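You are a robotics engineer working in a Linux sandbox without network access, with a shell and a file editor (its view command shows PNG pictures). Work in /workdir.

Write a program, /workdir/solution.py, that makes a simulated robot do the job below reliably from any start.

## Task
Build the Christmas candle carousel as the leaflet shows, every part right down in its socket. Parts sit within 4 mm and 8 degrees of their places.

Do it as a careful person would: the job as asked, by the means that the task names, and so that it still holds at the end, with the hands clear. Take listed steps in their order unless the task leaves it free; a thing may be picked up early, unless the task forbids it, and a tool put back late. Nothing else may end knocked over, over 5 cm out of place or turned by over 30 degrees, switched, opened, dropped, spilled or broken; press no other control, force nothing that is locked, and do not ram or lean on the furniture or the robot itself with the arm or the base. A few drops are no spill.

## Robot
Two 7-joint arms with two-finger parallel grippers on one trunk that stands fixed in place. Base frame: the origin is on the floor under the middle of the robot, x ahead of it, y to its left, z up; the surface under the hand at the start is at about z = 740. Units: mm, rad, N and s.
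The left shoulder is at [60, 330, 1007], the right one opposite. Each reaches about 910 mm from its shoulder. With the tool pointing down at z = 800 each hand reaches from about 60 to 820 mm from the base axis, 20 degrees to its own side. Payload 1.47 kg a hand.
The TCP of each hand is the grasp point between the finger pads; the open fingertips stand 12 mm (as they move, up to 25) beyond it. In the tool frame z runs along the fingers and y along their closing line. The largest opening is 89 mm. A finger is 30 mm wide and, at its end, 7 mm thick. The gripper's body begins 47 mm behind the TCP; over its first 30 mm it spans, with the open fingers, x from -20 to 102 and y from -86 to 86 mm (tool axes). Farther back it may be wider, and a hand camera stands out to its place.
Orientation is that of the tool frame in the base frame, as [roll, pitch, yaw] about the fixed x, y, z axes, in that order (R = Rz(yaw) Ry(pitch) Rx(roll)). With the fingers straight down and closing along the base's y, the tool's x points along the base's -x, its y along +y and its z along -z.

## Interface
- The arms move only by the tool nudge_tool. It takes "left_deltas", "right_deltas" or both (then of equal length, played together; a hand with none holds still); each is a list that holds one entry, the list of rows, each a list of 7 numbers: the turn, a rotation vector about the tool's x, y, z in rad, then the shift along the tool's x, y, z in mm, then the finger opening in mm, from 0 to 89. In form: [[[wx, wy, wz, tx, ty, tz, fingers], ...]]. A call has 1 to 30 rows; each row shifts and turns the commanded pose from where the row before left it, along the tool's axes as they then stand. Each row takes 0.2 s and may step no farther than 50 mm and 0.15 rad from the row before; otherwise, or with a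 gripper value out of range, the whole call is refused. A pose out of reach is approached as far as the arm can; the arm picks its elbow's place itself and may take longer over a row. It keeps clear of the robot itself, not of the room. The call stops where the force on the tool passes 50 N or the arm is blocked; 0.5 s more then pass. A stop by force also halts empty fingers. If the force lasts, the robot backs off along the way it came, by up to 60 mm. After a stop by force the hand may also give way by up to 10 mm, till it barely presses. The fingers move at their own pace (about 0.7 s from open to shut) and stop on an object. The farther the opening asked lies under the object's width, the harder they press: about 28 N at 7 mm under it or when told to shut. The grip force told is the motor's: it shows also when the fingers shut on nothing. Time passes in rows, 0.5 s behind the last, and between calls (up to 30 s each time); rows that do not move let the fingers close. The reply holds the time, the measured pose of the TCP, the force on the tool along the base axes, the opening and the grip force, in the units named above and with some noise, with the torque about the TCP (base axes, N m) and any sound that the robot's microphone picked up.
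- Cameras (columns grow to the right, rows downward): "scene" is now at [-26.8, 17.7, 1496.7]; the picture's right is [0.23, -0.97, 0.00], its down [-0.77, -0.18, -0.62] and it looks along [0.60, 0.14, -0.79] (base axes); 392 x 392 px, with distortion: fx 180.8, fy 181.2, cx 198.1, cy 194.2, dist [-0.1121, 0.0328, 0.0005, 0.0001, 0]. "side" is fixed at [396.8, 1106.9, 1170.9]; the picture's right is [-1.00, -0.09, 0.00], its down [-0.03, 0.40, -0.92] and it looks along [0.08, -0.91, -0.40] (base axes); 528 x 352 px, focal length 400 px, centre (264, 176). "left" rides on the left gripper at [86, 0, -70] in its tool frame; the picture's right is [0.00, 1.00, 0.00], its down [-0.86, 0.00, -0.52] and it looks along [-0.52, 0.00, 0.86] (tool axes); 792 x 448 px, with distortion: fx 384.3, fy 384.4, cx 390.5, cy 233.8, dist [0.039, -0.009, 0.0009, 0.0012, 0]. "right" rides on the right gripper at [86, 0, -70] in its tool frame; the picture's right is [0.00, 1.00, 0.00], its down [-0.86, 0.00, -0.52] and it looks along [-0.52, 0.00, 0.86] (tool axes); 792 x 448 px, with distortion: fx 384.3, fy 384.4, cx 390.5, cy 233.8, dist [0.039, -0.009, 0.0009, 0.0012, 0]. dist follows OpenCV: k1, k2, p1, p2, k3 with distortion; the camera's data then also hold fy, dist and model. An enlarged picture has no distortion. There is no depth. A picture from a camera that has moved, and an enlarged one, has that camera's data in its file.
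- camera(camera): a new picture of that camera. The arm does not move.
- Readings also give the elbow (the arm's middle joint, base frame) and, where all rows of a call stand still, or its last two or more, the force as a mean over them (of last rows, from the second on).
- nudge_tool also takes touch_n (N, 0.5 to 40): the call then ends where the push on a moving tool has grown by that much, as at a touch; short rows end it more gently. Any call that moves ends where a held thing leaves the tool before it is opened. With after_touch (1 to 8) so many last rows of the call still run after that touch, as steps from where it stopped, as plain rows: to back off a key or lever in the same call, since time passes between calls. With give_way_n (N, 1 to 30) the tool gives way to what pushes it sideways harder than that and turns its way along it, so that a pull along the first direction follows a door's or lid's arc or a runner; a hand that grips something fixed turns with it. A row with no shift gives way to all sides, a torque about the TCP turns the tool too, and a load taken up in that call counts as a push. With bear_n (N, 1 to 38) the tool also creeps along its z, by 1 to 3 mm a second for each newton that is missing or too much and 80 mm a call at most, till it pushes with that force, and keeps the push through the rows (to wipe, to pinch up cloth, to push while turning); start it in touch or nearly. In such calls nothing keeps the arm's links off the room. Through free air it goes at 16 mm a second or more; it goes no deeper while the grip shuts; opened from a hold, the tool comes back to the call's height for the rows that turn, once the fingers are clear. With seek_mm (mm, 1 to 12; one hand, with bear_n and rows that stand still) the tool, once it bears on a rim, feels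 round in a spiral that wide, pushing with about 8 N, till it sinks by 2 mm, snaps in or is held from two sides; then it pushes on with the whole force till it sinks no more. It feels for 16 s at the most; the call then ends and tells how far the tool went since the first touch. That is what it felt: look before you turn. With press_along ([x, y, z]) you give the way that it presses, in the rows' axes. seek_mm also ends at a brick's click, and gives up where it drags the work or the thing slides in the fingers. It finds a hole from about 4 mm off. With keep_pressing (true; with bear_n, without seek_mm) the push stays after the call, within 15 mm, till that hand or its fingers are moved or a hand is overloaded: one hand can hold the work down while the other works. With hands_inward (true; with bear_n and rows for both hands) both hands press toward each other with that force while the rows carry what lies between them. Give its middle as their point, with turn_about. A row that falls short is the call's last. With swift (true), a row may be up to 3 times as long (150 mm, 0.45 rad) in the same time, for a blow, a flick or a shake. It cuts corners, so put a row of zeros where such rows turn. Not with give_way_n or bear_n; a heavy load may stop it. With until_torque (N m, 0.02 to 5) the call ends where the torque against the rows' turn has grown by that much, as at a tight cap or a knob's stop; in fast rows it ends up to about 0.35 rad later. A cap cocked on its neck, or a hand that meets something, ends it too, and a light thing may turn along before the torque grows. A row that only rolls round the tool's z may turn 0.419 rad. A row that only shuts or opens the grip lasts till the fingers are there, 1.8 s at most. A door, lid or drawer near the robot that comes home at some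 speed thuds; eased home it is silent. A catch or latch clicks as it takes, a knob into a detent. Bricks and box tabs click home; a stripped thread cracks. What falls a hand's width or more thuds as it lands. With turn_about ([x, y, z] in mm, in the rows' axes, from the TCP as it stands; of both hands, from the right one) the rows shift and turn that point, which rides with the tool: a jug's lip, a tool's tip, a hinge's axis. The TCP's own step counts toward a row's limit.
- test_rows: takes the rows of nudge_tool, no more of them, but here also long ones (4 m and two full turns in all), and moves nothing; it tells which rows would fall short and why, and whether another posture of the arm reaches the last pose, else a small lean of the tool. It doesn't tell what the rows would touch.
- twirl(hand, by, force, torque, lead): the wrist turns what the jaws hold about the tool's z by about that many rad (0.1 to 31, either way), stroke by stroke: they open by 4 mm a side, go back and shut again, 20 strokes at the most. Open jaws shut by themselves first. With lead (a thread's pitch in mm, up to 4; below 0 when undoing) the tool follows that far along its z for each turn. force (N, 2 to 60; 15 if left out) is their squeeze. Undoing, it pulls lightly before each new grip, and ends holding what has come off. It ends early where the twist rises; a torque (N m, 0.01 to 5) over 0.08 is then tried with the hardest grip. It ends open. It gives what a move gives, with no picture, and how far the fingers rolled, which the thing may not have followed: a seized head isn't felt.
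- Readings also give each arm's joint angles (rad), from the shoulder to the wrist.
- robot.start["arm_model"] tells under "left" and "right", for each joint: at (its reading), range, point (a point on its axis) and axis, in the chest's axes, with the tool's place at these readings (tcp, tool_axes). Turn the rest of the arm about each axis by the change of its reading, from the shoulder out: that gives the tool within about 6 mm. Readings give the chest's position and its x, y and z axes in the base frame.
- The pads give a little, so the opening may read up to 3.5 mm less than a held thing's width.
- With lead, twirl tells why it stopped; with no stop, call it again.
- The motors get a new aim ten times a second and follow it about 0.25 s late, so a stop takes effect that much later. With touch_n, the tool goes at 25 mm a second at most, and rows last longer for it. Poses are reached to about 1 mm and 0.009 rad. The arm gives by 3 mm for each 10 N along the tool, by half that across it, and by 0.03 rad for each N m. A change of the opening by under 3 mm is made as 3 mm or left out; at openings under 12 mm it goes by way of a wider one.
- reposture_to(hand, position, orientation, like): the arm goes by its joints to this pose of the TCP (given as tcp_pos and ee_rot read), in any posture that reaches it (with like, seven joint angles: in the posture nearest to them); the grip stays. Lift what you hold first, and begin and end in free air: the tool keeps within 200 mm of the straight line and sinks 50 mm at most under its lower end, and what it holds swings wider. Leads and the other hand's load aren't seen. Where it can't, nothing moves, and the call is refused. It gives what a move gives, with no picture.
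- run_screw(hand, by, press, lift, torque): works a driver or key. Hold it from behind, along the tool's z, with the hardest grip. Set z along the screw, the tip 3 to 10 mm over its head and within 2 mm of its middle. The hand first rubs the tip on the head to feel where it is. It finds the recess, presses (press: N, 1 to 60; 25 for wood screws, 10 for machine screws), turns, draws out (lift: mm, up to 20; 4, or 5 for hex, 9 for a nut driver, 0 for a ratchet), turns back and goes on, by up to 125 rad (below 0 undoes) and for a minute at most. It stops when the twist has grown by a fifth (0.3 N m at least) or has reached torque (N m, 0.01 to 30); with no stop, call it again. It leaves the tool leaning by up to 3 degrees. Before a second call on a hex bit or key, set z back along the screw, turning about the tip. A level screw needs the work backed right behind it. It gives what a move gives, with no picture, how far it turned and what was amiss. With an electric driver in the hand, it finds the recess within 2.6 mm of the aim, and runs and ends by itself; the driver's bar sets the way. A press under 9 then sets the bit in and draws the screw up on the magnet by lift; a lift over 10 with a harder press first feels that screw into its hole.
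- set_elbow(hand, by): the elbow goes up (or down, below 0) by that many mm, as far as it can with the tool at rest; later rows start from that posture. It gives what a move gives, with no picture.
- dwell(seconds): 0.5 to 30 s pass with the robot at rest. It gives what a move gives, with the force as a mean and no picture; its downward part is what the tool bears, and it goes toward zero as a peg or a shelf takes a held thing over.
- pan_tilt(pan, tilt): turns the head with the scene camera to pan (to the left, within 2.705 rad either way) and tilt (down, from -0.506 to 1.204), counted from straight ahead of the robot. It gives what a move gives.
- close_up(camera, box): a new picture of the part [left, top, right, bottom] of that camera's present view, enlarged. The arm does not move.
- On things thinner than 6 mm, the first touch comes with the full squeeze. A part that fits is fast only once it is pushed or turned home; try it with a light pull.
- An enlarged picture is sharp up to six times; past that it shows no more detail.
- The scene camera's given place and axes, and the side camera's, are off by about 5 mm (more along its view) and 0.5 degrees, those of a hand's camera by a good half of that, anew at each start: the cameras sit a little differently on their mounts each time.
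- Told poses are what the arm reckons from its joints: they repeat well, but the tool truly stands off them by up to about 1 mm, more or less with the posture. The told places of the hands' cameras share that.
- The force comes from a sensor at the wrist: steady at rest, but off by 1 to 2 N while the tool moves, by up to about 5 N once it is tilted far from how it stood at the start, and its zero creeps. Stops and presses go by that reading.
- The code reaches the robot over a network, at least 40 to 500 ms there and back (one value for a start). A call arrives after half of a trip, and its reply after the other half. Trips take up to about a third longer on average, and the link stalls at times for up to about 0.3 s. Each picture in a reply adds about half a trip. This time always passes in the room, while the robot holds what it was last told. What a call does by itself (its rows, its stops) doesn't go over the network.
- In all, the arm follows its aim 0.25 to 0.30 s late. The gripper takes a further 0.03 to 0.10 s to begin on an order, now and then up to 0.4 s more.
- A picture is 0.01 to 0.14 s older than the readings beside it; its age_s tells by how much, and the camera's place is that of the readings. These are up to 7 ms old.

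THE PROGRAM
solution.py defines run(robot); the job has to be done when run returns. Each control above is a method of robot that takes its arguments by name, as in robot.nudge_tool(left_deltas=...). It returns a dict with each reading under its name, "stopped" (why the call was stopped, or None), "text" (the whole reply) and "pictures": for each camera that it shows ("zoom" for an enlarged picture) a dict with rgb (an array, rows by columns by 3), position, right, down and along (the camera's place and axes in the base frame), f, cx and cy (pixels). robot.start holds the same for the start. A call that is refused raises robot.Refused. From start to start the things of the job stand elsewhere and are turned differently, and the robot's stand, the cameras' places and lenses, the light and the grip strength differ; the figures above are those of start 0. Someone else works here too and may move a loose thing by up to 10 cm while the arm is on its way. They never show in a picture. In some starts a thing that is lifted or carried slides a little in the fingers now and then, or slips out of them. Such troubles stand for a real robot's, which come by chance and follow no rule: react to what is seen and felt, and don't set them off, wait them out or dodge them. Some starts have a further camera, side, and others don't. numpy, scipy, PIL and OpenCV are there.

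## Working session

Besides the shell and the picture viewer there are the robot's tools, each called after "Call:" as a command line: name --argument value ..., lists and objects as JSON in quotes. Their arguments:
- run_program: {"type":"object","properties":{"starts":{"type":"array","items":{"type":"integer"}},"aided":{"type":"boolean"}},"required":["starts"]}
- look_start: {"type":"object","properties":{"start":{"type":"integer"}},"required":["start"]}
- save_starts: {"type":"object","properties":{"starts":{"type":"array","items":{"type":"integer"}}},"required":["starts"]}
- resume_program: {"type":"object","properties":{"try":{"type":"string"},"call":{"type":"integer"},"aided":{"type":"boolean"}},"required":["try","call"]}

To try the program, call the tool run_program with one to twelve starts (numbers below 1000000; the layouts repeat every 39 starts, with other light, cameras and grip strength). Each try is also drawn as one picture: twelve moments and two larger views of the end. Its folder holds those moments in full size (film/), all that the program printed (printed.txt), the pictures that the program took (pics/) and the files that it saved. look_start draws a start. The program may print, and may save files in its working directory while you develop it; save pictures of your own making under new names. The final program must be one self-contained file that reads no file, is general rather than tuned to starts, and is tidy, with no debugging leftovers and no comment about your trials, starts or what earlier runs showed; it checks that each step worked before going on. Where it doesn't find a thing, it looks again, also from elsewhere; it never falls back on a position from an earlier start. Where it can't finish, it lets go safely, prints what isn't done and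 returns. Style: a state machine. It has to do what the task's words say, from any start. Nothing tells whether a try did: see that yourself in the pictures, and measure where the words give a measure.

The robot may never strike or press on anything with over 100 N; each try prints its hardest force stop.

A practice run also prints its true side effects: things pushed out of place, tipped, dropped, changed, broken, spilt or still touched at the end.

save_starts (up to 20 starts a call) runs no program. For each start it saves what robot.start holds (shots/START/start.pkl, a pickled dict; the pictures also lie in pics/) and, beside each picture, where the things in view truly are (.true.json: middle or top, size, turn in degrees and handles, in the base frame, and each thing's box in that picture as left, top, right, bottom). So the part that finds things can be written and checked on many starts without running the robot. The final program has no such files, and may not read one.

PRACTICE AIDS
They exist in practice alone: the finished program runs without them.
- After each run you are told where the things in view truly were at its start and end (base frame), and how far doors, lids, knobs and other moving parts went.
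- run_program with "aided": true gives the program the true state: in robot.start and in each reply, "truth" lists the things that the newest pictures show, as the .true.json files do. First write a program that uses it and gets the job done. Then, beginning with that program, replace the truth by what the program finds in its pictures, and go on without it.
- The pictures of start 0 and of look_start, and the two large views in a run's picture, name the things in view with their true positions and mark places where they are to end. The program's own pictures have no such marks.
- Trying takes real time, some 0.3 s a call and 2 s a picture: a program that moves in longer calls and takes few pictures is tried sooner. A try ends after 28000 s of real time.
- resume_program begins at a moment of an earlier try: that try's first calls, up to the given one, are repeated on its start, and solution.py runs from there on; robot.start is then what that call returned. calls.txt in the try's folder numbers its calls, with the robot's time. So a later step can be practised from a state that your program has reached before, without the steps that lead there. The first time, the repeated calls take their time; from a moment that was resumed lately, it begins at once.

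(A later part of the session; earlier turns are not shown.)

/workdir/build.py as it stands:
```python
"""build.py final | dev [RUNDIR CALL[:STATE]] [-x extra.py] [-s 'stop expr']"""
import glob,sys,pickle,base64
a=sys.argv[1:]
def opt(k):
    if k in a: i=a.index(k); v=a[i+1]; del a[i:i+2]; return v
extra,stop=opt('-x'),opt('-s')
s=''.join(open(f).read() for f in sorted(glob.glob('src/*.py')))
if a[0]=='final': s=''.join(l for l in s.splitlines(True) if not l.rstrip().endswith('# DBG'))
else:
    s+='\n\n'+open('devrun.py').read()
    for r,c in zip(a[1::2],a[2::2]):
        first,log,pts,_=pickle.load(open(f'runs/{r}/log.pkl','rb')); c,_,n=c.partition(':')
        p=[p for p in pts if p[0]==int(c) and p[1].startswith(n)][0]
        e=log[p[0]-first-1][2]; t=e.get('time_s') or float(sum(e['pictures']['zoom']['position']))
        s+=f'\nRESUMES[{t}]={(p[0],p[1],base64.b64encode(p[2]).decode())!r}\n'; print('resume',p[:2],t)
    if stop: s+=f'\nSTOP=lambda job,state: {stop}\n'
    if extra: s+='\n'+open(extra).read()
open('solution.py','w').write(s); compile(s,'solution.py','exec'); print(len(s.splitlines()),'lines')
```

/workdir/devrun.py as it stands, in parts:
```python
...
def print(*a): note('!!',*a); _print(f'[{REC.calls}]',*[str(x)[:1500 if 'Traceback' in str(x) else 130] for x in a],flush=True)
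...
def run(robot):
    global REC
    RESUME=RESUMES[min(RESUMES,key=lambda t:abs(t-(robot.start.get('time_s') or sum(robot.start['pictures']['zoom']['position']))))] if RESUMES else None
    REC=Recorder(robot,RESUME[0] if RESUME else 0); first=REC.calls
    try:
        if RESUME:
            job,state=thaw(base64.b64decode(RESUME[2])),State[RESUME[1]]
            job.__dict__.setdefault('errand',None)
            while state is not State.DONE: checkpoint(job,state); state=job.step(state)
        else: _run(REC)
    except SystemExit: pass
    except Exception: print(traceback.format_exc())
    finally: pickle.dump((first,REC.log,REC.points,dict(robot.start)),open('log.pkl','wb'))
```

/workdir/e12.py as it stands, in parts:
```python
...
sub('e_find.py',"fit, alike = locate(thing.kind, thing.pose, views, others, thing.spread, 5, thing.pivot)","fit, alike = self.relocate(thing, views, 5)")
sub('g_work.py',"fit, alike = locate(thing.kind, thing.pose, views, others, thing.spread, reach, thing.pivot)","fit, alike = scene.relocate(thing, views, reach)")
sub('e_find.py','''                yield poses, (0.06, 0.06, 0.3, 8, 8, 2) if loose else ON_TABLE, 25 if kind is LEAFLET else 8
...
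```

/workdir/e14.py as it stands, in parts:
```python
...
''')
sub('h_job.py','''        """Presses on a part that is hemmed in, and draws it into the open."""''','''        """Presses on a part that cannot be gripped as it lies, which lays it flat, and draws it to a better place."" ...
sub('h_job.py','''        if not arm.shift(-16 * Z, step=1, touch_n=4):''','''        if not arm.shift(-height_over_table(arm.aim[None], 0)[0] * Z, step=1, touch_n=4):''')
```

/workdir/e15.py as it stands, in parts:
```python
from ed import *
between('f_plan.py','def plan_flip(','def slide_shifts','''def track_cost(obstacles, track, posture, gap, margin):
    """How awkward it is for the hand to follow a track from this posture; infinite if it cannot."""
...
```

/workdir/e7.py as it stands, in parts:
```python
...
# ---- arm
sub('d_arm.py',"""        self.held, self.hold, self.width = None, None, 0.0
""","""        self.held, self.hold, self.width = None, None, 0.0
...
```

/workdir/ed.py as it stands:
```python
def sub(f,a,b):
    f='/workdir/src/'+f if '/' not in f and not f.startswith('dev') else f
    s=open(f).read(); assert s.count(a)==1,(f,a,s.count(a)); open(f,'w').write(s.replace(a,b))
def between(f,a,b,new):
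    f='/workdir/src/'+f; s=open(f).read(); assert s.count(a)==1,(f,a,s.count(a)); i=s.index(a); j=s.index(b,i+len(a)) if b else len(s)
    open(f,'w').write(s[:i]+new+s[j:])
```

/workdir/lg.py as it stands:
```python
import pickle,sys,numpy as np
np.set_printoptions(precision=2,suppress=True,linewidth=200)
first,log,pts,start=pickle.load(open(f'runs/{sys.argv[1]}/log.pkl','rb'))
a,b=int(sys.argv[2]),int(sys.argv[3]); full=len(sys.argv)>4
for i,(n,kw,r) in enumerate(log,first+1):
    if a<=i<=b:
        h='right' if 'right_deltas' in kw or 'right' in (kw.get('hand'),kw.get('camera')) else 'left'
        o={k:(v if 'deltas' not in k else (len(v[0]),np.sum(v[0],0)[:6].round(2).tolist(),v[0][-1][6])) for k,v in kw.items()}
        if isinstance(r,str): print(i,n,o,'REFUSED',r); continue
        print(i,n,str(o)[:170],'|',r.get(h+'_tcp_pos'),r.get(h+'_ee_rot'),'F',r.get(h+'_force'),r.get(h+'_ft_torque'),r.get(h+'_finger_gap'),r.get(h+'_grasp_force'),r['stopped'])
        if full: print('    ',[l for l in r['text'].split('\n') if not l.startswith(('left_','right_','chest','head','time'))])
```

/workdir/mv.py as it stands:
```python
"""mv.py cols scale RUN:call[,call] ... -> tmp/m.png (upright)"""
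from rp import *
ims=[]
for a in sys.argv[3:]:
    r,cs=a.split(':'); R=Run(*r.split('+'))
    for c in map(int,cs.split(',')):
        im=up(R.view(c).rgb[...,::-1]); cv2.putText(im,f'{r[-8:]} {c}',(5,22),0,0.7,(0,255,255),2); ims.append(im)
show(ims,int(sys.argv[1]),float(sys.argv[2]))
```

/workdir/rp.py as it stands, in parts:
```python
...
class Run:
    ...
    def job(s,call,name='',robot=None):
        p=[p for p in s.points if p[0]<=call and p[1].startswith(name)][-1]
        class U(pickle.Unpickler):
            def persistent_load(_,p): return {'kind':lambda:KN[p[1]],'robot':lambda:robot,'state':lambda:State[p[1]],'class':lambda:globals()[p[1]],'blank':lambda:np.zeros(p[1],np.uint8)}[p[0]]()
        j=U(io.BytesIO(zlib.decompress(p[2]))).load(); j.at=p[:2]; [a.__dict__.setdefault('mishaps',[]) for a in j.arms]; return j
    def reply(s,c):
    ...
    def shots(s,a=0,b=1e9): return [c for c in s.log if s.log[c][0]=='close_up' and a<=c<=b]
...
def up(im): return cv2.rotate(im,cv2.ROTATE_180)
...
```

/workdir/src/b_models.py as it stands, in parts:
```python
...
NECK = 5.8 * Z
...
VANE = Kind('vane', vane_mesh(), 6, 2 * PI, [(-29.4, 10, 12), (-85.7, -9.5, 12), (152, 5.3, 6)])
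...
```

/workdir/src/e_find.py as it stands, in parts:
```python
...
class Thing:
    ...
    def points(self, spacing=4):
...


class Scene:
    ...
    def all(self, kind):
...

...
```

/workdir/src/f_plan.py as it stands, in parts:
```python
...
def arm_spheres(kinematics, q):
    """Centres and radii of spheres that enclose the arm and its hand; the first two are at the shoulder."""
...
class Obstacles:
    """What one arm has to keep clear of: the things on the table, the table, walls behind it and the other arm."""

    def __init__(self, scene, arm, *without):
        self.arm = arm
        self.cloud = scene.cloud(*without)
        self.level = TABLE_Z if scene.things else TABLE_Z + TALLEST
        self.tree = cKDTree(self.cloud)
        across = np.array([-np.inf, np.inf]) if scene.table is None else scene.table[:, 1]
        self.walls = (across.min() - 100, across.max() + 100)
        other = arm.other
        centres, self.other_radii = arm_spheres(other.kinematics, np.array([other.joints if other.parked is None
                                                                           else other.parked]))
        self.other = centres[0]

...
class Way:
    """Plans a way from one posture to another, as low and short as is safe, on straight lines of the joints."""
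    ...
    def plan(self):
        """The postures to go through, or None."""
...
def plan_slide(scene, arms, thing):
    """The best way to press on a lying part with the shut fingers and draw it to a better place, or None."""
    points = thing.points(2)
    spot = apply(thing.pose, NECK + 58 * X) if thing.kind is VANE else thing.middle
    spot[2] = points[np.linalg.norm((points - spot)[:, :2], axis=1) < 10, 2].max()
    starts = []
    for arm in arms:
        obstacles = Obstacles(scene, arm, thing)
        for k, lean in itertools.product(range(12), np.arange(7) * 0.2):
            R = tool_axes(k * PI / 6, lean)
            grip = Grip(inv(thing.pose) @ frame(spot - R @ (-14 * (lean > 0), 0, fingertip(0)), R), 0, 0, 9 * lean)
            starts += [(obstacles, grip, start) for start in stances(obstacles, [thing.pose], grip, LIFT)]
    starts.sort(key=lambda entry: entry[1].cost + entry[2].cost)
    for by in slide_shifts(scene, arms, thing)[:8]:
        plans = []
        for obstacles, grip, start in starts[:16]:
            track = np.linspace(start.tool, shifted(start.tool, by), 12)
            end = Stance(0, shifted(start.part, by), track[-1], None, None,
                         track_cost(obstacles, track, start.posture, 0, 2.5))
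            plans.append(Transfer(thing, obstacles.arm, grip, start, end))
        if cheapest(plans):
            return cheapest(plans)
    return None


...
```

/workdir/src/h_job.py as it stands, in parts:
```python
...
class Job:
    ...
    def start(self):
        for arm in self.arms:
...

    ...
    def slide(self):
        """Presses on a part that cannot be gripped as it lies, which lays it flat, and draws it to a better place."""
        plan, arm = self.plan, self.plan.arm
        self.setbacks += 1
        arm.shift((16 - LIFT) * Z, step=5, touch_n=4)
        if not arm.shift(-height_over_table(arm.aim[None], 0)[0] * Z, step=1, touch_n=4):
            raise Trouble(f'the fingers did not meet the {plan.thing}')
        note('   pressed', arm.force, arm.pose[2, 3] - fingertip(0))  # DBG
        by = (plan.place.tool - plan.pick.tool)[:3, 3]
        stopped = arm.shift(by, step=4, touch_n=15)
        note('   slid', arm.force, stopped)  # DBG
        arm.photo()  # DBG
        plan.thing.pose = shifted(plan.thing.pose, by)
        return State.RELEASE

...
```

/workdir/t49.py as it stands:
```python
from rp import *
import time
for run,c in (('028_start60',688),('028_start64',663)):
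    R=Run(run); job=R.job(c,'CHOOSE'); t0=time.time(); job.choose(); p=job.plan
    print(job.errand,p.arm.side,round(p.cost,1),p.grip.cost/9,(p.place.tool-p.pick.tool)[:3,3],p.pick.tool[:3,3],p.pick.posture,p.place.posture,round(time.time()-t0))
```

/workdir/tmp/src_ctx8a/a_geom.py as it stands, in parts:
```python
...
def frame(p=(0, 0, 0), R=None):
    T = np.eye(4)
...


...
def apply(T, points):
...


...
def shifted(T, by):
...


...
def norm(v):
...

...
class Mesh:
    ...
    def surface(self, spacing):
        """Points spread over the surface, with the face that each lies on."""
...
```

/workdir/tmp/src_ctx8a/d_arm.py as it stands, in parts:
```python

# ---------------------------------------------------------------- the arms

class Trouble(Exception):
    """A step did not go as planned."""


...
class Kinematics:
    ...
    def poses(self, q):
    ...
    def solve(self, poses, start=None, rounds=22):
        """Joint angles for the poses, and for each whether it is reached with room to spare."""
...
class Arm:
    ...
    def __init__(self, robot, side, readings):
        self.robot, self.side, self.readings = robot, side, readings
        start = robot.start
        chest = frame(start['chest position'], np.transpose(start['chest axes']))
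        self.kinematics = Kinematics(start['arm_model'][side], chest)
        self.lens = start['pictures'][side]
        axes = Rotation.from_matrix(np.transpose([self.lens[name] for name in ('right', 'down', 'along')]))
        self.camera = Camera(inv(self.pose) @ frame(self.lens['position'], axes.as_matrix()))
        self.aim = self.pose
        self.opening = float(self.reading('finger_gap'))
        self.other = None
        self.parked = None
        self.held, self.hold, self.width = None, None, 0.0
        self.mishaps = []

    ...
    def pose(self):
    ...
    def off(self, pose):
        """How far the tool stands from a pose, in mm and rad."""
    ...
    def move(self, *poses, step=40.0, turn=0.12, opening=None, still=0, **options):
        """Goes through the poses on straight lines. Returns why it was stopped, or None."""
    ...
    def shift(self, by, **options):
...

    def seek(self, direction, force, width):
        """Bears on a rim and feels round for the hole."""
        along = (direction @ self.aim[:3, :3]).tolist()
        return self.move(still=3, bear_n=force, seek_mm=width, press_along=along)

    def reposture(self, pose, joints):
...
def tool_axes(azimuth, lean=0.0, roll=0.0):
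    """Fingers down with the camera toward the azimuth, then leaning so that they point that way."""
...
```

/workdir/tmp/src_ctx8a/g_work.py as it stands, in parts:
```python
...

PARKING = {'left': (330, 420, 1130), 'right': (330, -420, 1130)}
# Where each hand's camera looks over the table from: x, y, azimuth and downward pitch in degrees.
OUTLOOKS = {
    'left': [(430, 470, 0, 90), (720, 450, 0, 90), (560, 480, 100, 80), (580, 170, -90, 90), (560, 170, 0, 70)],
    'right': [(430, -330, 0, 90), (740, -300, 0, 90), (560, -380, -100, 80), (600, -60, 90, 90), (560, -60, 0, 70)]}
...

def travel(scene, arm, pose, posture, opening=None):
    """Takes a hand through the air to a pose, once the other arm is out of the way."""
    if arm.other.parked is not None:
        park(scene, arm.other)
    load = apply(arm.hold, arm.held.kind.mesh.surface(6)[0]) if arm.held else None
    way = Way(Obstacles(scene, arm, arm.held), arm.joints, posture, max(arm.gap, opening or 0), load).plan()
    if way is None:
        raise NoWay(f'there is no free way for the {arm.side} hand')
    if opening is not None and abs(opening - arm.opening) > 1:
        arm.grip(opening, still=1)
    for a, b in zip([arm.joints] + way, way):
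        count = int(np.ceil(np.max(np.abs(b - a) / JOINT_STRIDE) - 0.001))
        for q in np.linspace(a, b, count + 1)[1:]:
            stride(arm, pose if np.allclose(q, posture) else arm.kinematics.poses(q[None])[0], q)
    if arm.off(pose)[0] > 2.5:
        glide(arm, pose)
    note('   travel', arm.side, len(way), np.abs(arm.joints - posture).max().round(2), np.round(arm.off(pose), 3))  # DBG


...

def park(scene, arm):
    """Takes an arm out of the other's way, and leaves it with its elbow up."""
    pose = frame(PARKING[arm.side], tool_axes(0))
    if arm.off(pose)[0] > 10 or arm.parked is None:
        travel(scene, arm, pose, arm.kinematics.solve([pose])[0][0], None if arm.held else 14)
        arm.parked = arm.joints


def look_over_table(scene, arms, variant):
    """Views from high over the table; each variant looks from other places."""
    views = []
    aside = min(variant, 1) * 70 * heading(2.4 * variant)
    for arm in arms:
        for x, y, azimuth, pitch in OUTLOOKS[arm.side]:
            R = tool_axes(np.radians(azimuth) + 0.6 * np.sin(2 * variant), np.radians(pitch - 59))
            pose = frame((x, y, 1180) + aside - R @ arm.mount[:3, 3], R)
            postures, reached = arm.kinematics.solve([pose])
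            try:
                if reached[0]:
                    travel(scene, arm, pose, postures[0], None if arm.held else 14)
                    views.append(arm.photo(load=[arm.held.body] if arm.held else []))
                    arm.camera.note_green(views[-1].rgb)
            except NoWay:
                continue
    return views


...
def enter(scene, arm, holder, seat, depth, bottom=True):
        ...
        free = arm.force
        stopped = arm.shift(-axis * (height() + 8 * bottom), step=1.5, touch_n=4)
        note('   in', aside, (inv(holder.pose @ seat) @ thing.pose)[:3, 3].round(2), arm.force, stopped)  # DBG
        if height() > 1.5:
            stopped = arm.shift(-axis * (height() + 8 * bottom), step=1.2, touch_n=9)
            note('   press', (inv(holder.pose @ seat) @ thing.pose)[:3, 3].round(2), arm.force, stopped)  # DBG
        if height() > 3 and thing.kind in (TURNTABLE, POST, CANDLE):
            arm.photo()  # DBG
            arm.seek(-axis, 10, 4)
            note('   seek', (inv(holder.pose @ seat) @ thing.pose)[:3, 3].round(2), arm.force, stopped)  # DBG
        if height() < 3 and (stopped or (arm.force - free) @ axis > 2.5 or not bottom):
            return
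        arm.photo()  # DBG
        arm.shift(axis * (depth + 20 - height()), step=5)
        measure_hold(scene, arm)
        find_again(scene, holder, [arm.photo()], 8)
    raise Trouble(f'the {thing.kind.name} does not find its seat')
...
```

```bash
cd /workdir && grep -B3 -A2 refused runs/02[5-8]*/notes.txt | cut -c1-140 | head -60; cat > t51.py <<'EOF'
from rp import *
import glob
for f in sorted(glob.glob('runs/02[5-8]*/notes.txt')):
    if 'refused' not in open(f).read(): continue
    R=Run(f.split('/')[1])
    for c,(n,kw,r) in R.log.items():
        if isinstance(r,str):
            k=c-1
            while 'left_tcp_pos' not in R.log[k][2]: k-=1
            p=R.log[k][2]; h=kw['hand']; o='left' if h=='right' else 'right'
            print(f[5:17],c,h,p[h+'_tcp_pos'],np.array(p[h+'_joint angles']),'->',np.round(kw['position']),np.round(kw['like'],2),'other',p[o+'_tcp_pos'],np.array(R.log[c+1][2][h+'_joint angles']))
EOF
python t51.py
```

```text
runs/025_start54/notes.txt-   slid? 0.75 0.6 0.84 0.75 [-0.   0.1  0.6]
runs/025_start54/notes.txt-   hold [-0.02  0.09 -1.21] [-0.1  1.5  1.4] 0.84 0.75 0.84 107
runs/025_start54/notes.txt-[533] CARRY t=858 real=1376
runs/025_start54/notes.txt:   refused it found no way there; nothing moved
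runs/025_start54/notes.txt-   travel right 3 0.02 [0.6  0.01]
runs/025_start54/notes.txt-[537] INSERT t=869 real=1388
--
runs/025_start74/notes.txt-   lifted 8.4 [0.1 0.1 0.5] 0.1
runs/025_start74/notes.txt-   hold [-0.51 -0.5   0.57] [ 1.3 -0.9 -1.1] 0.9 0.83 1.0 173
runs/025_start74/notes.txt-[524] CARRY t=1000 real=1472
runs/025_start74/notes.txt:   refused it found no way there; nothing moved
runs/025_start74/notes.txt:   refused it found no way there; nothing moved
runs/025_start74/notes.txt-   travel right 3 0.03 [0.81 0.01]
runs/025_start74/notes.txt-[529] INSERT t=1014 real=1488
--
runs/027_start42/notes.txt-   lifted 8.0 [-0.8  0.6 -0.6] -0.1
runs/027_start42/notes.txt-   hold [-0.36  0.19  0.58] [-0.6  0.3  0.7] 1.0 0.97 0.93 150
runs/027_start42/notes.txt-[455] CARRY t=781 real=1247
runs/027_start42/notes.txt:   refused it found no way there; nothing moved
runs/027_start42/notes.txt-   travel left 3 0.04 [0.69 0.  ]
runs/027_start42/notes.txt-[460] INSERT t=793 real=1263
--
runs/027_start93/notes.txt-   grip 8.0 12.7 21.9 [1.  0.6 5. ]
runs/027_start93/notes.txt-   lifted 8.0 [-0.3  0.5  1.2] 0.4
runs/027_start93/notes.txt-[684] SET_DOWN t=1048 real=1647
runs/027_start93/notes.txt:   refused it found no way there; nothing moved
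runs/027_start93/notes.txt-   travel right 3 0.02 [0.56 0.  ]
runs/027_start93/notes.txt-   down [ 0.05  0.28 -3.32] [-0.2  0.6  1.3] stopped in row 8 
--
runs/027_start93/notes.txt-   lifted 8.0 [-0.1 -0.4 -0.8] -0.1
runs/027_start93/notes.txt-   hold [-0.73 -0.07  1.08] [-0.2 -0.5 -0. ] 0.97 0.92 0.75 115
runs/027_start93/notes.txt-[714] CARRY t=1094 real=1698
runs/027_start93/notes.txt:   refused it found no way there; nothing moved
runs/027_start93/notes.txt-   travel left 3 0.01 [1.18 0.  ]
runs/027_start93/notes.txt-[717] INSERT t=1101 real=1707
--
runs/028_start65/notes.txt-   lifted 8.2 [ 0.6 -0.3 -0.6] 0.4
runs/028_start65/notes.txt-   hold [-0.51 -0.14  1.32] [ 0.4 -0.1  0.4] 0.98 0.97 0.56 179
runs/028_start65/notes.txt-[518] CARRY t=931 real=1498
runs/028_start65/notes.txt:   refused it found no way there; nothing moved
runs/028_start65/notes.txt-   travel right 3 0.05 [1.02 0.  ]
runs/028_start65/notes.txt-[523] INSERT t=944 real=1513
--
runs/028_start67/notes.txt-   grip 8.0 12.7 28.1 [0.4 1.  3.4]
runs/028_start67/notes.txt-   lifted 8.0 [ 0.5  0.8 -0.2] 0.1
runs/028_start67/notes.txt-[526] SET_DOWN t=931 real=1648
runs/028_start67/notes.txt:   refused it found no way there; nothing moved
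runs/028_start67/notes.txt-   travel right 3 0.02 [0.59 0.  ]
runs/028_start67/notes.txt-   down [-0.09 -0.4  -3.61] [0.7 1.  0.2] stopped in row 8 
025_start54/ 535 right [579.5, -324.1, 859.7] [ 0.14  0.13 -0.19  2.46 -0.55  0.02  1.87] -> [ 669. -182.  936.] [ 0.39  0.35 -0.1   1.79 -0.32  0.71  0.3 ] other [330.1, 419.6, 1130.2] [ 0.11  0.36  0.21  1.78 -0.48  0.75  0.4 ]
025_start74/ 525 right [862.4, -212.9, 818.4] [ 0.17  1.1  -0.04  0.97  0.03  0.55  1.86] -> [764. -10. 942.] [ 0.48  0.86 -0.04  0.99 -0.13  0.9  -0.16] other [330.9, 419.5, 1129.9] [ 0.28  0.9   0.34  0.96 -0.49  0.95 -0.02]
025_start74/ 527 right [764.9, -10.2, 941.2] [ 0.28  0.9   0.34  0.96 -0.49  0.95 -0.02] -> [ 610.  109. 1067.] [ 0.79  0.63 -0.04  1.   -0.3   1.24 -2.17] other [330.9, 419.5, 1129.9] [ 0.45  0.7   0.62  0.95 -0.74  1.36 -2.02]
027_start42/ 457 left [610.9, -148.5, 906.9] [ 0.68  1.09 -0.01  0.56  0.12  1.4   2.23] -> [ 658.   10. 1014.] [ 0.5   0.67  0.    1.   -0.03  1.34  0.12] other [331.2, -419.0, 1129.9] [ 0.39  0.68  0.19  0.99 -0.16  1.36  0.17]
027_start93/ 687 right [518.9, -125.3, 813.2] [ 0.45  0.23 -0.03  2.35  0.57  0.3  -0.85] -> [ 503. -163.  866.] [ 0.56  0.07 -0.02  2.72  0.52 -0.41  0.55] other [329.9, 420.1, 1130.2] [ 0.21  0.07  0.34  2.72  0.57 -0.41  0.49]
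027_start93/ 715 left [507.0, -165.7, 815.7] [ 1.04  0.97 -0.07  1.07 -0.49  1.26  0.73] -> [ 586.   39. 1068.] [0.47 0.43 0.01 1.19 0.07 1.48 2.15] other [329.9, -419.5, 1130.2] [ 0.67  0.45 -0.28  1.17  0.2   1.5   2.07]
028_start65/ 521 right [672.5, -25.7, 995.5] [ 0.5   0.74 -0.06  0.93  0.    1.38  0.54] -> [ 592.  132. 1129.] [0.62 0.78 0.04 0.56 0.23 1.5  2.28] other [330.5, 419.6, 1129.9] [ 0.66  0.81 -0.11  0.49  0.35  1.54  2.25]
028_start67/ 529 right [609.4, -136.4, 867.2] [ 0.37  0.28 -0.03  2.19 -0.05  0.22  0.34] -> [ 457. -137.  866.] [ 0.49 -0.09 -0.09  2.81 -0.2  -0.19  1.12] other [330.1, 420.1, 1130.0] [ 0.63 -0.1  -0.18  2.81 -0.   -0.19  0.97]
```

```bash
cd /workdir && cat > e16.py <<'EOF'
from ed import *
sub('./build.py',"""e=log[p[0]-first-1][2]; t=e.get('time_s') or float(sum(e['pictures']['zoom']['position']))""","""t=[e[2]['time_s'] for e in log[:p[0]-first] if not isinstance(e[2],str) and 'time_s' in e[2]][-1]""")
sub('./devrun.py',"""abs(t-(robot.start.get('time_s') or sum(robot.start['pictures']['zoom']['position'])))""","""abs(t-robot.start['time_s'])""")
sub('./devrun.py',"""            job.__dict__.setdefault('errand',None)
""","""            job.__dict__.setdefault('errand',None)
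            assert all(norm(np.array(robot.start[a.side+'_tcp_pos'])-a.pose[:3,3])<2 for a in job.arms),'wrong checkpoint'
""")
sub('d_arm.py','''        self.parked = None
''','''        self.parking = frame(PARKING[side], tool_axes(0))
        self.parked = self.kinematics.solve([self.parking])[0][0]
''')
sub('d_arm.py','''class Trouble(Exception):''','''PARKING = {'left': (330, 420, 1130), 'right': (330, -420, 1130)}


class Trouble(Exception):''')
sub('d_arm.py','''# ---------------------------------------------------------------- the arms

''','''# ---------------------------------------------------------------- the arms

''')
sub('g_work.py','''PARKING = {'left': (330, 420, 1130), 'right': (330, -420, 1130)}
''','')
sub('f_plan.py','''    """What one arm has to keep clear of: the things on the table, the table, walls behind it and the other arm."""

    def __init__(self, scene, arm, *without):''','''    """What one arm has to keep clear of: the things on the table, the table, walls behind it and the other arm.

    The other arm is taken to be parked, unless its joints are given.
    """

    def __init__(self, scene, arm, *without, other_joints=None):''')
sub('f_plan.py','''        other = arm.other
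        centres, self.other_radii = arm_spheres(other.kinematics, np.array([other.joints if other.parked is None
                                                                           else other.parked]))
''','''        other_joints = arm.other.parked if other_joints is None else other_joints
        centres, self.other_radii = arm_spheres(arm.other.kinematics, other_joints[None])
''')
sub('g_work.py','''def travel(scene, arm, pose, posture, opening=None):
    """Takes a hand through the air to a pose, once the other arm is out of the way."""
    if arm.other.parked is not None:
        park(scene, arm.other)
    load = apply(arm.hold, arm.held.kind.mesh.surface(6)[0]) if arm.held else None
    way = Way(Obstacles(scene, arm, arm.held), arm.joints, posture, max(arm.gap, opening or 0), load).plan()
''','''def fly(scene, arm, pose, posture, opening=None):
    """Takes a hand through the air to a pose."""
    obstacles = Obstacles(scene, arm, arm.held, other_joints=arm.other.joints)
    load = apply(arm.hold, arm.held.kind.mesh.surface(6)[0]) if arm.held else None
    way = Way(obstacles, arm.joints, posture, max(arm.gap, opening or 0), load).plan()
''')
between('g_work.py','def park(','def look_over_table','''def park(scene, arm):
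    """Takes an arm out of the other's way, and leaves it with its elbow up."""
    if arm.off(arm.parking)[0] > 10:
        fly(scene, arm, arm.parking, arm.parked, None if arm.held else 14)


def travel(scene, arm, pose, posture, opening=None):
    park(scene, arm.other)
    fly(scene, arm, pose, posture, opening)


''')
sub('./rp.py',"[a.__dict__.setdefault('mishaps',[]) for a in j.arms]","[(a.__dict__.setdefault('mishaps',[]),a.__dict__.setdefault('parking',frame(PARKING[a.side],tool_axes(0)))) for a in j.arms]")
sub('./devrun.py',"""            job.__dict__.setdefault('errand',None)
""","""            [a.__dict__.setdefault('parking',frame(PARKING[a.side],tool_axes(0))) for a in job.arms]
""")
EOF
python e16.py && python t49.py && python build.py dev 028_start64 663:CHOOSE
```

```text
State.SLIDE right 1.1 0.0 [46.19 19.13  0.  ] [ 622.38 -461.59  792.57] [-0.23  0.5   0.    1.75  0.    0.89 -0.23] None 4
State.SLIDE right 11.6 0.8 [-138.58   57.4     0.  ] [ 893.95 -134.7   777.98] [ 0.16  1.27  0.13  0.79  0.42  0.36 -0.71] None 2
resume (663, 'CHOOSE') 1213.8
2446 lines
```

Call:
resume_program --try "028_start64" --call 663

```text
start 64: the program ran to its end; ended at 1681 s after 205 calls; force stops 0; side effects: none; picture: runs/031_start64/film.png
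truly, at the start (base frame, mm): carousel base middle [655.0, 128.0, 761.0], turned 169.0 degrees; carousel post middle [700.0, 482.0, 814.0], turned -65.0 degrees; small red candle middle [657.0, 462.0, 783.0], turned -65.0 degrees; carousel post middle [720.0, 440.0, 814.0], turned -65.0 degrees; small red candle middle [676.0, 420.0, 783.0], turned -65.0 degrees; carousel post middle [739.0, 398.0, 814.0], turned -65.0 degrees; small red candle middle [695.0, 378.0, 783.0], turned -65.0 degrees; carousel post middle [758.0, 357.0, 814.0], turned -65.0 degrees; small red candle middle [715.0, 336.0, 783.0], turned -65.0 degrees; carousel turntable middle [464.0, 337.0, 837.0], turned -86.0 degrees; little fir tree middle [437.0, 138.0, 769.0], turned 69.0 degrees; little fir tree middle [502.0, -72.0, 769.0], turned -70.0 degrees; little fir tree middle [398.0, -169.0, 769.0], turned 43.0 degrees; carousel cross middle [520.0, 514.0, 746.0], turned -41.0 degrees; carousel hub middle [458.0, 23.0, 750.0], turned 161.0 degrees; carousel vane middle [487.0, -179.0, 746.0], turned -104.0 degrees
truly, at the end (base frame, mm): carousel base middle [612.0, 152.0, 761.0], turned 177.0 degrees; carousel post middle [566.0, 203.0, 829.0], turned -92.0 degrees; small red candle middle [697.0, 148.0, 798.0], turned -22.0 degrees; carousel post middle [663.0, 198.0, 829.0], turned -139.0 degrees; small red candle middle [528.0, 156.0, 798.0], turned 116.0 degrees; carousel post middle [658.0, 101.0, 829.0], turned 72.0 degrees; small red candle middle [616.0, 237.0, 798.0], turned 87.0 degrees; carousel post middle [561.0, 106.0, 829.0], turned -90.0 degrees; small red candle middle [608.0, 67.0, 798.0], turned -100.0 degrees; carousel turntable middle [613.0, 151.0, 852.0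], turned -105.0 degrees; little fir tree middle [590.0, 130.0, 820.0], turned -31.0 degrees; little fir tree middle [643.0, 143.0, 819.0], turned -57.0 degrees; little fir tree middle [605.0, 182.0, 820.0], turned 158.0 degrees; carousel cross middle [612.0, 152.0, 890.0], turned -93.0 degrees; carousel hub middle [613.0, 151.0, 941.0], turned -164.0 degrees; carousel vane middle [680.0, 169.0, 951.0], turned 16.0 degrees
[686] RELEASE: the vane at [757, -66, 748] is not where it was
[729] SLIDE: the fingers did not meet the vane at [796, -57, 753]
[868] The carousel is built.
```

```bash
cd /workdir && cat runs/031_start64/notes.txt | grep -v -e travel -e settle -e review | sed 's/scene.*\(vane at [^*;]*;\).*/scene \1/' | cut -c1-170 | head -70; python lg.py 031_start64 674 686 | cut -c1-230
```

```text
[663] CHOOSE t=1214 real=0
[663] PICK t=1214 real=2
   plan vane at [894, -123, 747] right SLIDE 0 lean 76 cost 11.6
   found vane at [894, -123, 747] [ 0.75 -1.18  1.97] [1.4 0.  1.6] z 755.34 0.94 0.93 511
[676] SLIDE t=1236 real=21
   pressed [ 1.3 -1.6  1.3] 753.9427290200107
   slid [ 0.7 -1.4 -0.6] None
[681] RELEASE t=1252 real=35
   found vane at [757, -66, 748] [22.01  0.4  -0.04] [-91.6 152.1  25.3] z 755.3 0.18 0.02 342
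!! RELEASE: the vane at [757, -66, 748] is not where it was
[686] RECOVER t=1257 real=41
[688] SURVEY t=1262 real=44
   scene vane at [796, -57, 753];
[718] CHOOSE t=1315 real=115
[718] PICK t=1315 real=118
   plan vane at [796, -57, 753] right SLIDE 0 lean 108 cost 5.5
   found vane at [796, -57, 753] [-0.46 -0.82  0.59] [-0.   0.7  1.4] z 745.16 0.82 0.92 573
[726] SLIDE t=1356 real=141
!! SLIDE: the fingers did not meet the vane at [796, -57, 753]
[729] RECOVER t=1368 real=150
[731] SURVEY t=1372 real=152
   scene vane at [785, -70, 753];
[760] CHOOSE t=1424 real=222
[760] PICK t=1424 real=225
   plan vane at [785, -70, 753] right SLIDE 0 lean 108 cost 4.9
   found vane at [785, -70, 753] [ 0.09 -0.92  0.78] [-0.2  0.7 -0.3] z 745.25 0.94 0.93 577
[770] SLIDE t=1468 real=251
   pressed [ 0.8 -1.3  1. ] 752.4427290200107
   slid [ 2.8 -1.4  4.7] None
[775] RELEASE t=1485 real=264
   found vane at [685, -71, 753] [ 9.06 -7.41  9.32] [ 53.9 -25.5  -1.1] z 754.57 0.94 0.93 568
[781] CHOOSE t=1491 real=270
[781] PICK t=1491 real=277
   plan vane at [693, -79, 747] right SET_DOWN 15.8 lean -10 cost 6.0
   found vane at [693, -79, 747] [-0.9   0.2  -1.49] [-0.8 -0.5  0.3] z 753.08 0.87 0.92 662
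   down [-0.25 -0.6  -0.41] [ 0.4 -0.9  0.1] None
   grip 8.1 15.8 27.8 [ 1.6 -0.7  2.8]
   lifted 8.1 [ 0.3 -0.9 -0.3] 0.2
[792] SET_DOWN t=1518 real=295
   down [-0.24  0.16 -3.85] [ 1.  -0.7  0.7] None
[798] RELEASE t=1531 real=308
   found vane at [444, 33, 745] [-0.93 -0.5   1.06] [0.6 0.5 1.1] z 752.84 0.87 0.82 534
[803] CHOOSE t=1536 real=314
[803] PICK t=1536 real=315
   plan vane at [443, 32, 746] left CARRY 7.9 lean 0 cost 3.6
   found vane at [443, 32, 746] [ 0.24 -0.05  0.79] [-0.3 -0.   0.5] z 753.64 0.77 0.93 398
   down [0.12 0.55 0.25] [1.3 1.6 0. ] None
   grip 8.1 7.9 27.9 [1.1 2.1 0.2]
   lifted 8.1 [ 1.3  2.1 -0.1] 0.2
   hold [-0.44 -0.28  0.79] [0.8 0.2 0.6] 0.88 0.76 0.75 124
[822] CARRY t=1570 real=340
[826] INSERT t=1579 real=349
   slid? 0.86 0.74 0.87 0.74 [-0. -0.  0.]
   hold [ 0.16  0.04 -0.16] [ 0.2  0.  -0. ] 0.86 0.74 0.82 123
   found hub at [612, 151, 940] [ 0.51 -0.43  1.2 ] [-0.4 -0.5  0.1] z 931.58 0.94 1.0 171
   found hub at [612, 151, 942] [ 0.17  0.29 -0.9 ] [0.2 0.  0.1] z 930.68 0.95 1.0 397
   miss [-0.31 -0.22  0.93]
   in 0 [-0.48 -0.64 -1.17] [-0.3  0.5  0.7] stopped in row 16
[837] RELEASE t=1597 real=375
   found hub at [613, 151, 941] [ 0.96 -1.2   0.13] [-4.5 -0.1  0.1] z 930.81 0.94 0.99 142
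   found vane at [631, 218, 953] [ 0.39 -0.07  0.35] [-1.6  0.6  0.7] z 951.45 0.96 0.92 178
   seated vane 0 [ 0.03 -0.39  0.36] [0.2 1.7 0.7]
[840] CHOOSE t=1600 real=386
[840] INSPECT t=1600 real=386
   scene leaflet at [930, 222, 872]; base at [612, 152, 762]; turntable at [613, 154, 855]*; cross at [612, 153, 890]*; post rack at [706, 409, 751]; vane rack at [630, -
[868] REPORT t=1681 real=456
!! The carousel is built.
674 nudge_tool {'right_deltas': (6, [0.04, 0.01, -0.0, 31.4, 4.11, 39.89], 0.0)} | [896.8, -137.1, 817.7] [-3.112, -0.811, 0.527] F [0.7, -1.1, -0.4] [0.14, 0.06, 0.12] 0.0 22.4 None
675 nudge_tool {'right_deltas': (2, [-0.0, -0.0, -0.0, 0.04, -0.27, 0.07], 0.0)} | [896.9, -137.0, 818.2] [-3.112, -0.811, 0.527] F [0.8, -1.2, -0.3] [0.15, 0.06, 0.15] 0.0 22.3 None
676 nudge_tool {'right_deltas': (2, [-0.0, 0.0, -0.0, -0.17, -0.25, 0.15], 0.0)} | [896.7, -136.9, 817.2] [-3.112, -0.811, 0.527] F [0.6, -1.3, -0.7] [0.18, 0.01, 0.13] 0.0 22.3 None
677 nudge_tool {'right_deltas': (6, [0.0, 0.0, 0.0, -21.07, 0.6, 19.92], 0.0), 'touch_n': 4} | [896.8, -136.8, 788.6] [-3.112, -0.811, 0.527] F [0.7, -1.4, -0.5] [0.17, 0.04, 0.16] 0.0 22.8 None
678 nudge_tool {'right_deltas': (22, [0.0, 0.0, 0.0, -15.44, 0.44, 14.6], 0.0), 'touch_n': 4} | [897.4, -136.5, 778.2] [-3.112, -0.811, 0.527] F [1.3, -1.6, 1.3] [0.14, 0.1, 0.16] 0.0 22.2 stopped in row 15 (right hand): the force
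679 nudge_tool {'right_deltas': (30, [0.0, 0.0, 0.0, -49.05, -96.01, -48.98], 0.0), 'touch_n': 15} | [789.9, -91.6, 780.4] [-3.119, -0.819, 0.536] F [2.7, -2.6, 4.1] [0.15, 0.0, 0.13] 0.0 22.6 None
680 nudge_tool {'right_deltas': (8, [0.0, 0.0, 0.0, -13.08, -25.6, -13.06], 0.0), 'touch_n': 15} | [759.6, -78.2, 777.9] [-3.114, -0.813, 0.536] F [0.7, -1.4, -0.6] [0.19, 0.04, 0.15] 0.0 22.7 None
681 close_up {'camera': 'right', 'box': [0, 0, 792, 448]} | None None F None None None None None
682 nudge_tool {'right_deltas': (2, [0.0, 0.0, 0.0, 0.0, 0.0, 0.0], 0.0)} | [759.8, -78.2, 778.1] [-3.114, -0.813, 0.536] F [0.6, -1.5, -0.6] [0.19, 0.03, 0.16] 0.0 22.4 None
683 nudge_tool {'right_deltas': (5, [0.0, 0.0, 0.0, 32.69, -0.0, -30.92], 0.0)} | [759.5, -79.0, 822.2] [-3.113, -0.812, 0.536] F [0.6, -1.5, -0.4] [0.18, 0.05, 0.17] 0.0 22.2 None
684 close_up {'camera': 'right', 'box': [0, 0, 792, 448]} | None None F None None None None None
685 nudge_tool {'right_deltas': (2, [0.0, 0.0, 0.0, -34.36, -0.0, -36.33], 0.0)} | [717.1, -105.6, 822.9] [-3.116, -0.815, 0.536] F [0.6, -1.3, 0.0] [0.13, 0.1, 0.13] 0.0 22.5 None
686 close_up {'camera': 'right', 'box': [0, 0, 792, 448]} | None None F None None None None None
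```

```bash
cd /workdir && python - <<'EOF'
from rp import *
R=Run('031_start64'); print(R.shots(663,790))
EOF
python lg.py 031_start64 724 729 | cut -c1-230;  python lg.py 031_start64 768 776 | cut -c1-230; python mv.py 3 0.62 031_start64:671,681,684,722,724,773 && echo ok
```

```text
[671, 673, 681, 684, 686, 693, 696, 698, 701, 704, 707, 710, 713, 716, 718, 722, 724, 737, 740, 742, 745, 747, 750, 753, 755, 758, 760, 763, 765, 775, 779, 781, 784, 786]
724 close_up {'camera': 'right', 'box': [0, 0, 792, 448]} | None None F None None None None None
725 nudge_tool {'right_deltas': (6, [0.01, -0.01, -0.02, 44.91, 0.81, 25.22], 0.0)} | [808.4, -60.8, 836.3] [-3.133, -0.386, 0.546] F [0.7, -1.2, -0.3] [0.18, 0.09, 0.06] 0.0 22.6 None
726 nudge_tool {'right_deltas': (2, [-0.0, -0.0, -0.0, 0.28, 0.64, -1.04], 0.0)} | [808.4, -61.3, 837.9] [-3.142, -0.384, 0.55] F [0.5, -1.4, 0.0] [0.2, 0.08, 0.08] 0.0 22.6 None
727 nudge_tool {'right_deltas': (6, [0.0, 0.0, 0.0, -10.82, 0.06, 26.9], 0.0), 'touch_n': 4} | [808.6, -61.3, 808.9] [-3.142, -0.384, 0.55] F [0.6, -1.7, -0.1] [0.24, 0.1, 0.08] 0.0 22.7 None
728 nudge_tool {'right_deltas': (30, [0.0, 0.0, 0.0, -11.08, 0.06, 27.53], 0.0), 'touch_n': 4} | [808.4, -61.5, 780.7] [-3.142, -0.384, 0.55] F [0.5, -1.3, -0.3] [0.2, 0.08, 0.07] 0.0 22.7 None
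729 nudge_tool {'right_deltas': (12, [0.0, 0.0, 0.0, -4.43, 0.02, 11.01], 0.0), 'touch_n': 4} | [807.5, -62.4, 769.0] [-3.142, -0.384, 0.55] F [0.7, -1.6, 1.2] [0.21, 0.15, 0.09] 0.0 22.5 None
768 nudge_tool {'right_deltas': (2, [-0.0, 0.0, -0.0, 0.29, 0.28, -0.25], 0.0)} | [798.8, -72.0, 837.3] [-3.135, -0.384, 0.515] F [0.6, -1.0, -0.3] [0.15, 0.1, 0.06] 0.0 22.6 None
769 nudge_tool {'right_deltas': (2, [0.0, -0.0, 0.0, -0.27, 0.1, -0.13], 0.0)} | [798.7, -72.0, 837.3] [-3.133, -0.384, 0.515] F [0.5, -1.3, -0.2] [0.19, 0.09, 0.06] 0.0 22.9 None
770 nudge_tool {'right_deltas': (2, [-0.0, 0.0, -0.0, -0.25, 0.1, -0.12], 0.0)} | [798.2, -72.5, 837.7] [-3.135, -0.384, 0.515] F [0.6, -1.3, -0.1] [0.18, 0.1, 0.07] 0.0 22.8 None
771 nudge_tool {'right_deltas': (6, [0.0, 0.0, 0.0, -10.83, 0.05, 26.9], 0.0), 'touch_n': 4} | [797.7, -72.7, 808.0] [-3.133, -0.384, 0.515] F [0.2, -1.3, -0.3] [0.18, 0.04, 0.05] 0.0 23.0 None
772 nudge_tool {'right_deltas': (30, [0.0, 0.0, 0.0, -11.04, 0.05, 27.41], 0.0), 'touch_n': 4} | [797.4, -73.2, 778.5] [-3.135, -0.384, 0.515] F [0.6, -1.1, -0.3] [0.16, 0.08, 0.07] 0.0 23.1 None
773 nudge_tool {'right_deltas': (11, [0.0, 0.0, 0.0, -4.05, 0.02, 10.05], 0.0), 'touch_n': 4} | [798.0, -72.9, 776.7] [-3.135, -0.384, 0.515] F [0.8, -1.3, 1.0] [0.18, 0.07, 0.08] 0.0 23.1 stopped in row 8 (right hand): the force 
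774 nudge_tool {'right_deltas': (25, [0.0, 0.0, 0.0, -80.68, -49.4, -32.4], 0.0), 'touch_n': 15} | [699.4, -72.6, 780.4] [-3.138, -0.389, 0.515] F [2.8, -1.4, 4.7] [0.15, 0.05, 0.06] 0.0 22.8 None
775 close_up {'camera': 'right', 'box': [0, 0, 792, 448]} | None None F None None None None None
776 nudge_tool {'right_deltas': (2, [0.0, 0.0, 0.0, 0.0, 0.0, 0.0], 0.0)} | [699.1, -72.3, 780.3] [-3.136, -0.389, 0.515] F [2.4, -1.2, 4.8] [0.14, 0.08, 0.04] 0.0 22.4 NoneTraceback (most recent call last):
  File "/workdir/mv.py", line 7, in <module>
    im=up(R.view(c).rgb[...,::-1]); cv2.putText(im,f'{r[-8:]} {c}',(5,22),0,0.7,(0,255,255),2); ims.append(im)
          ~~~~~~^^^
  File "/workdir/rp.py", line 23, in view
    job=job or s.job(max(c,s.points[min(2,len(s.points)-1)][0])); side=s.log[c][1]['camera']; p=s.reply(c)['pictures']['zoom']
                                                                       ~~~~~~~~~~~^^^^^^^^^^
KeyError: 'camera'
```

```bash
cd /workdir && python mv.py 3 0.62 031_start64:671,681,684,722,724,775 && echo ok
```

```text
ok
```

View /workdir/tmp/m.png

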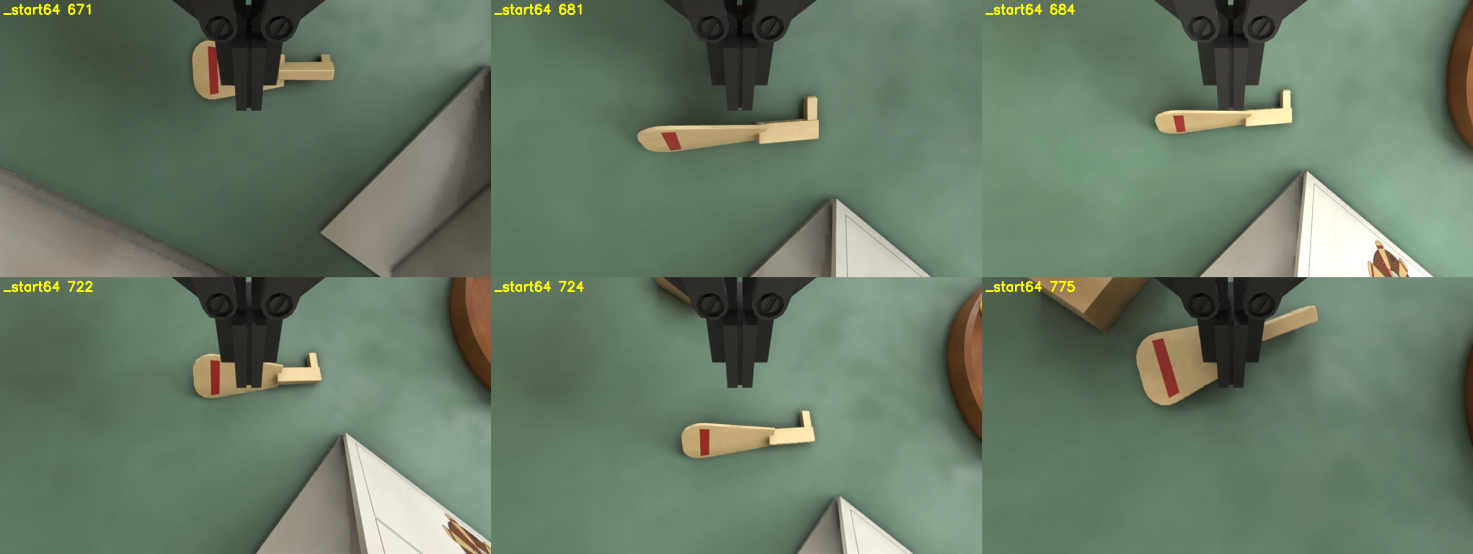

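```bash
cd /workdir && cat > e17.py <<'EOF'
from ed import *
between('f_plan.py','''    points = thing.points(2)
    spot = ''','''    starts = []''','''    points = thing.points(1)
    middle = apply(thing.pose, NECK + 66 * X) if thing.kind is VANE else thing.middle
    aside = np.linalg.norm((points - middle)[:, :2], axis=1)
    spot = points[np.argmax(np.where(aside < 15, points[:, 2] - 0.4 * aside, 0))]
''')
sub('d_arm.py','''    def seek(self, direction, force, width):
        """Bears on a rim and feels round for the hole."""
        along = (direction @ self.aim[:3, :3]).tolist()
        return self.move(still=3, bear_n=force, seek_mm=width, press_along=along)
''','''    def bear(self, direction, force, *poses, **options):
        """Keeps pressing in a direction while going through the poses."""
        return self.move(*poses, bear_n=force, press_along=(direction @ self.aim[:3, :3]).tolist(), **options)
''')
sub('g_work.py',"arm.seek(-axis, 10, 4)","arm.bear(-axis, 10, still=3, seek_mm=4)")
sub('h_job.py',"        stopped = arm.shift(by, step=4, touch_n=15)\n","        arm.bear(-Z, 5, still=4)\n        stopped = arm.bear(-Z, 5, shifted(arm.aim, by), step=5)\n")
EOF
python e17.py && python t49.py && python build.py dev 028_start64 663:CHOOSE -s "state is State.CARRY"
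```

```text
State.SLIDE right 1.0 0.0 [46.19 19.13  0.  ] [ 634.61 -478.34  798.98] [-0.25  0.54  0.    1.67  0.    0.94 -0.25] None 4
State.SLIDE right 11.8 0.8 [-138.58   57.4     0.  ] [ 896.79 -141.37  775.24] [ 0.15  1.29  0.13  0.76  0.43  0.37 -0.73] None 2
resume (663, 'CHOOSE') 1213.8
2449 lines
```

Call:
resume_program --try "028_start64" --call 663

```text
start 64: the program ran to its end; ended at 1420 s after 102 calls; force stops 0; side effects: cc vane1 is still touched; picture: runs/032_start64/film.png
truly, at the start (base frame, mm): carousel base middle [655.0, 128.0, 761.0], turned 169.0 degrees; carousel post middle [700.0, 482.0, 814.0], turned -65.0 degrees; small red candle middle [657.0, 462.0, 783.0], turned -65.0 degrees; carousel post middle [720.0, 440.0, 814.0], turned -65.0 degrees; small red candle middle [676.0, 420.0, 783.0], turned -65.0 degrees; carousel post middle [739.0, 398.0, 814.0], turned -65.0 degrees; small red candle middle [695.0, 378.0, 783.0], turned -65.0 degrees; carousel post middle [758.0, 357.0, 814.0], turned -65.0 degrees; small red candle middle [715.0, 336.0, 783.0], turned -65.0 degrees; carousel turntable middle [464.0, 337.0, 837.0], turned -86.0 degrees; little fir tree middle [437.0, 138.0, 769.0], turned 69.0 degrees; little fir tree middle [502.0, -72.0, 769.0], turned -70.0 degrees; little fir tree middle [398.0, -169.0, 769.0], turned 43.0 degrees; carousel cross middle [520.0, 514.0, 746.0], turned -41.0 degrees; carousel hub middle [458.0, 23.0, 750.0], turned 161.0 degrees; carousel vane middle [487.0, -179.0, 746.0], turned -104.0 degrees
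truly, at the end (base frame, mm): carousel base middle [612.0, 152.0, 761.0], turned 177.0 degrees; carousel post middle [566.0, 203.0, 829.0], turned -92.0 degrees; small red candle middle [697.0, 148.0, 798.0], turned -22.0 degrees; carousel post middle [663.0, 198.0, 829.0], turned -139.0 degrees; small red candle middle [528.0, 156.0, 798.0], turned 116.0 degrees; carousel post middle [658.0, 101.0, 829.0], turned 72.0 degrees; small red candle middle [616.0, 237.0, 798.0], turned 87.0 degrees; carousel post middle [561.0, 106.0, 829.0], turned -90.0 degrees; small red candle middle [608.0, 67.0, 798.0], turned -100.0 degrees; carousel turntable middle [612.0, 151.0, 852.0], turned -105.0 degrees; little fir tree middle [590.0, 130.0, 819.0], turned -32.0 degrees; little fir tree middle [643.0, 143.0, 819.0], turned -57.0 degrees; little fir tree middle [604.0, 181.0, 820.0], turned 158.0 degrees; carousel cross middle [612.0, 152.0, 890.0], turned -93.0 degrees; carousel hub middle [613.0, 150.0, 941.0], turned -165.0 degrees; carousel vane middle [679.0, 168.0, 952.0], turned 15.0 degrees
[687] RELEASE: the vane at [757, -66, 747] is not where it was
```

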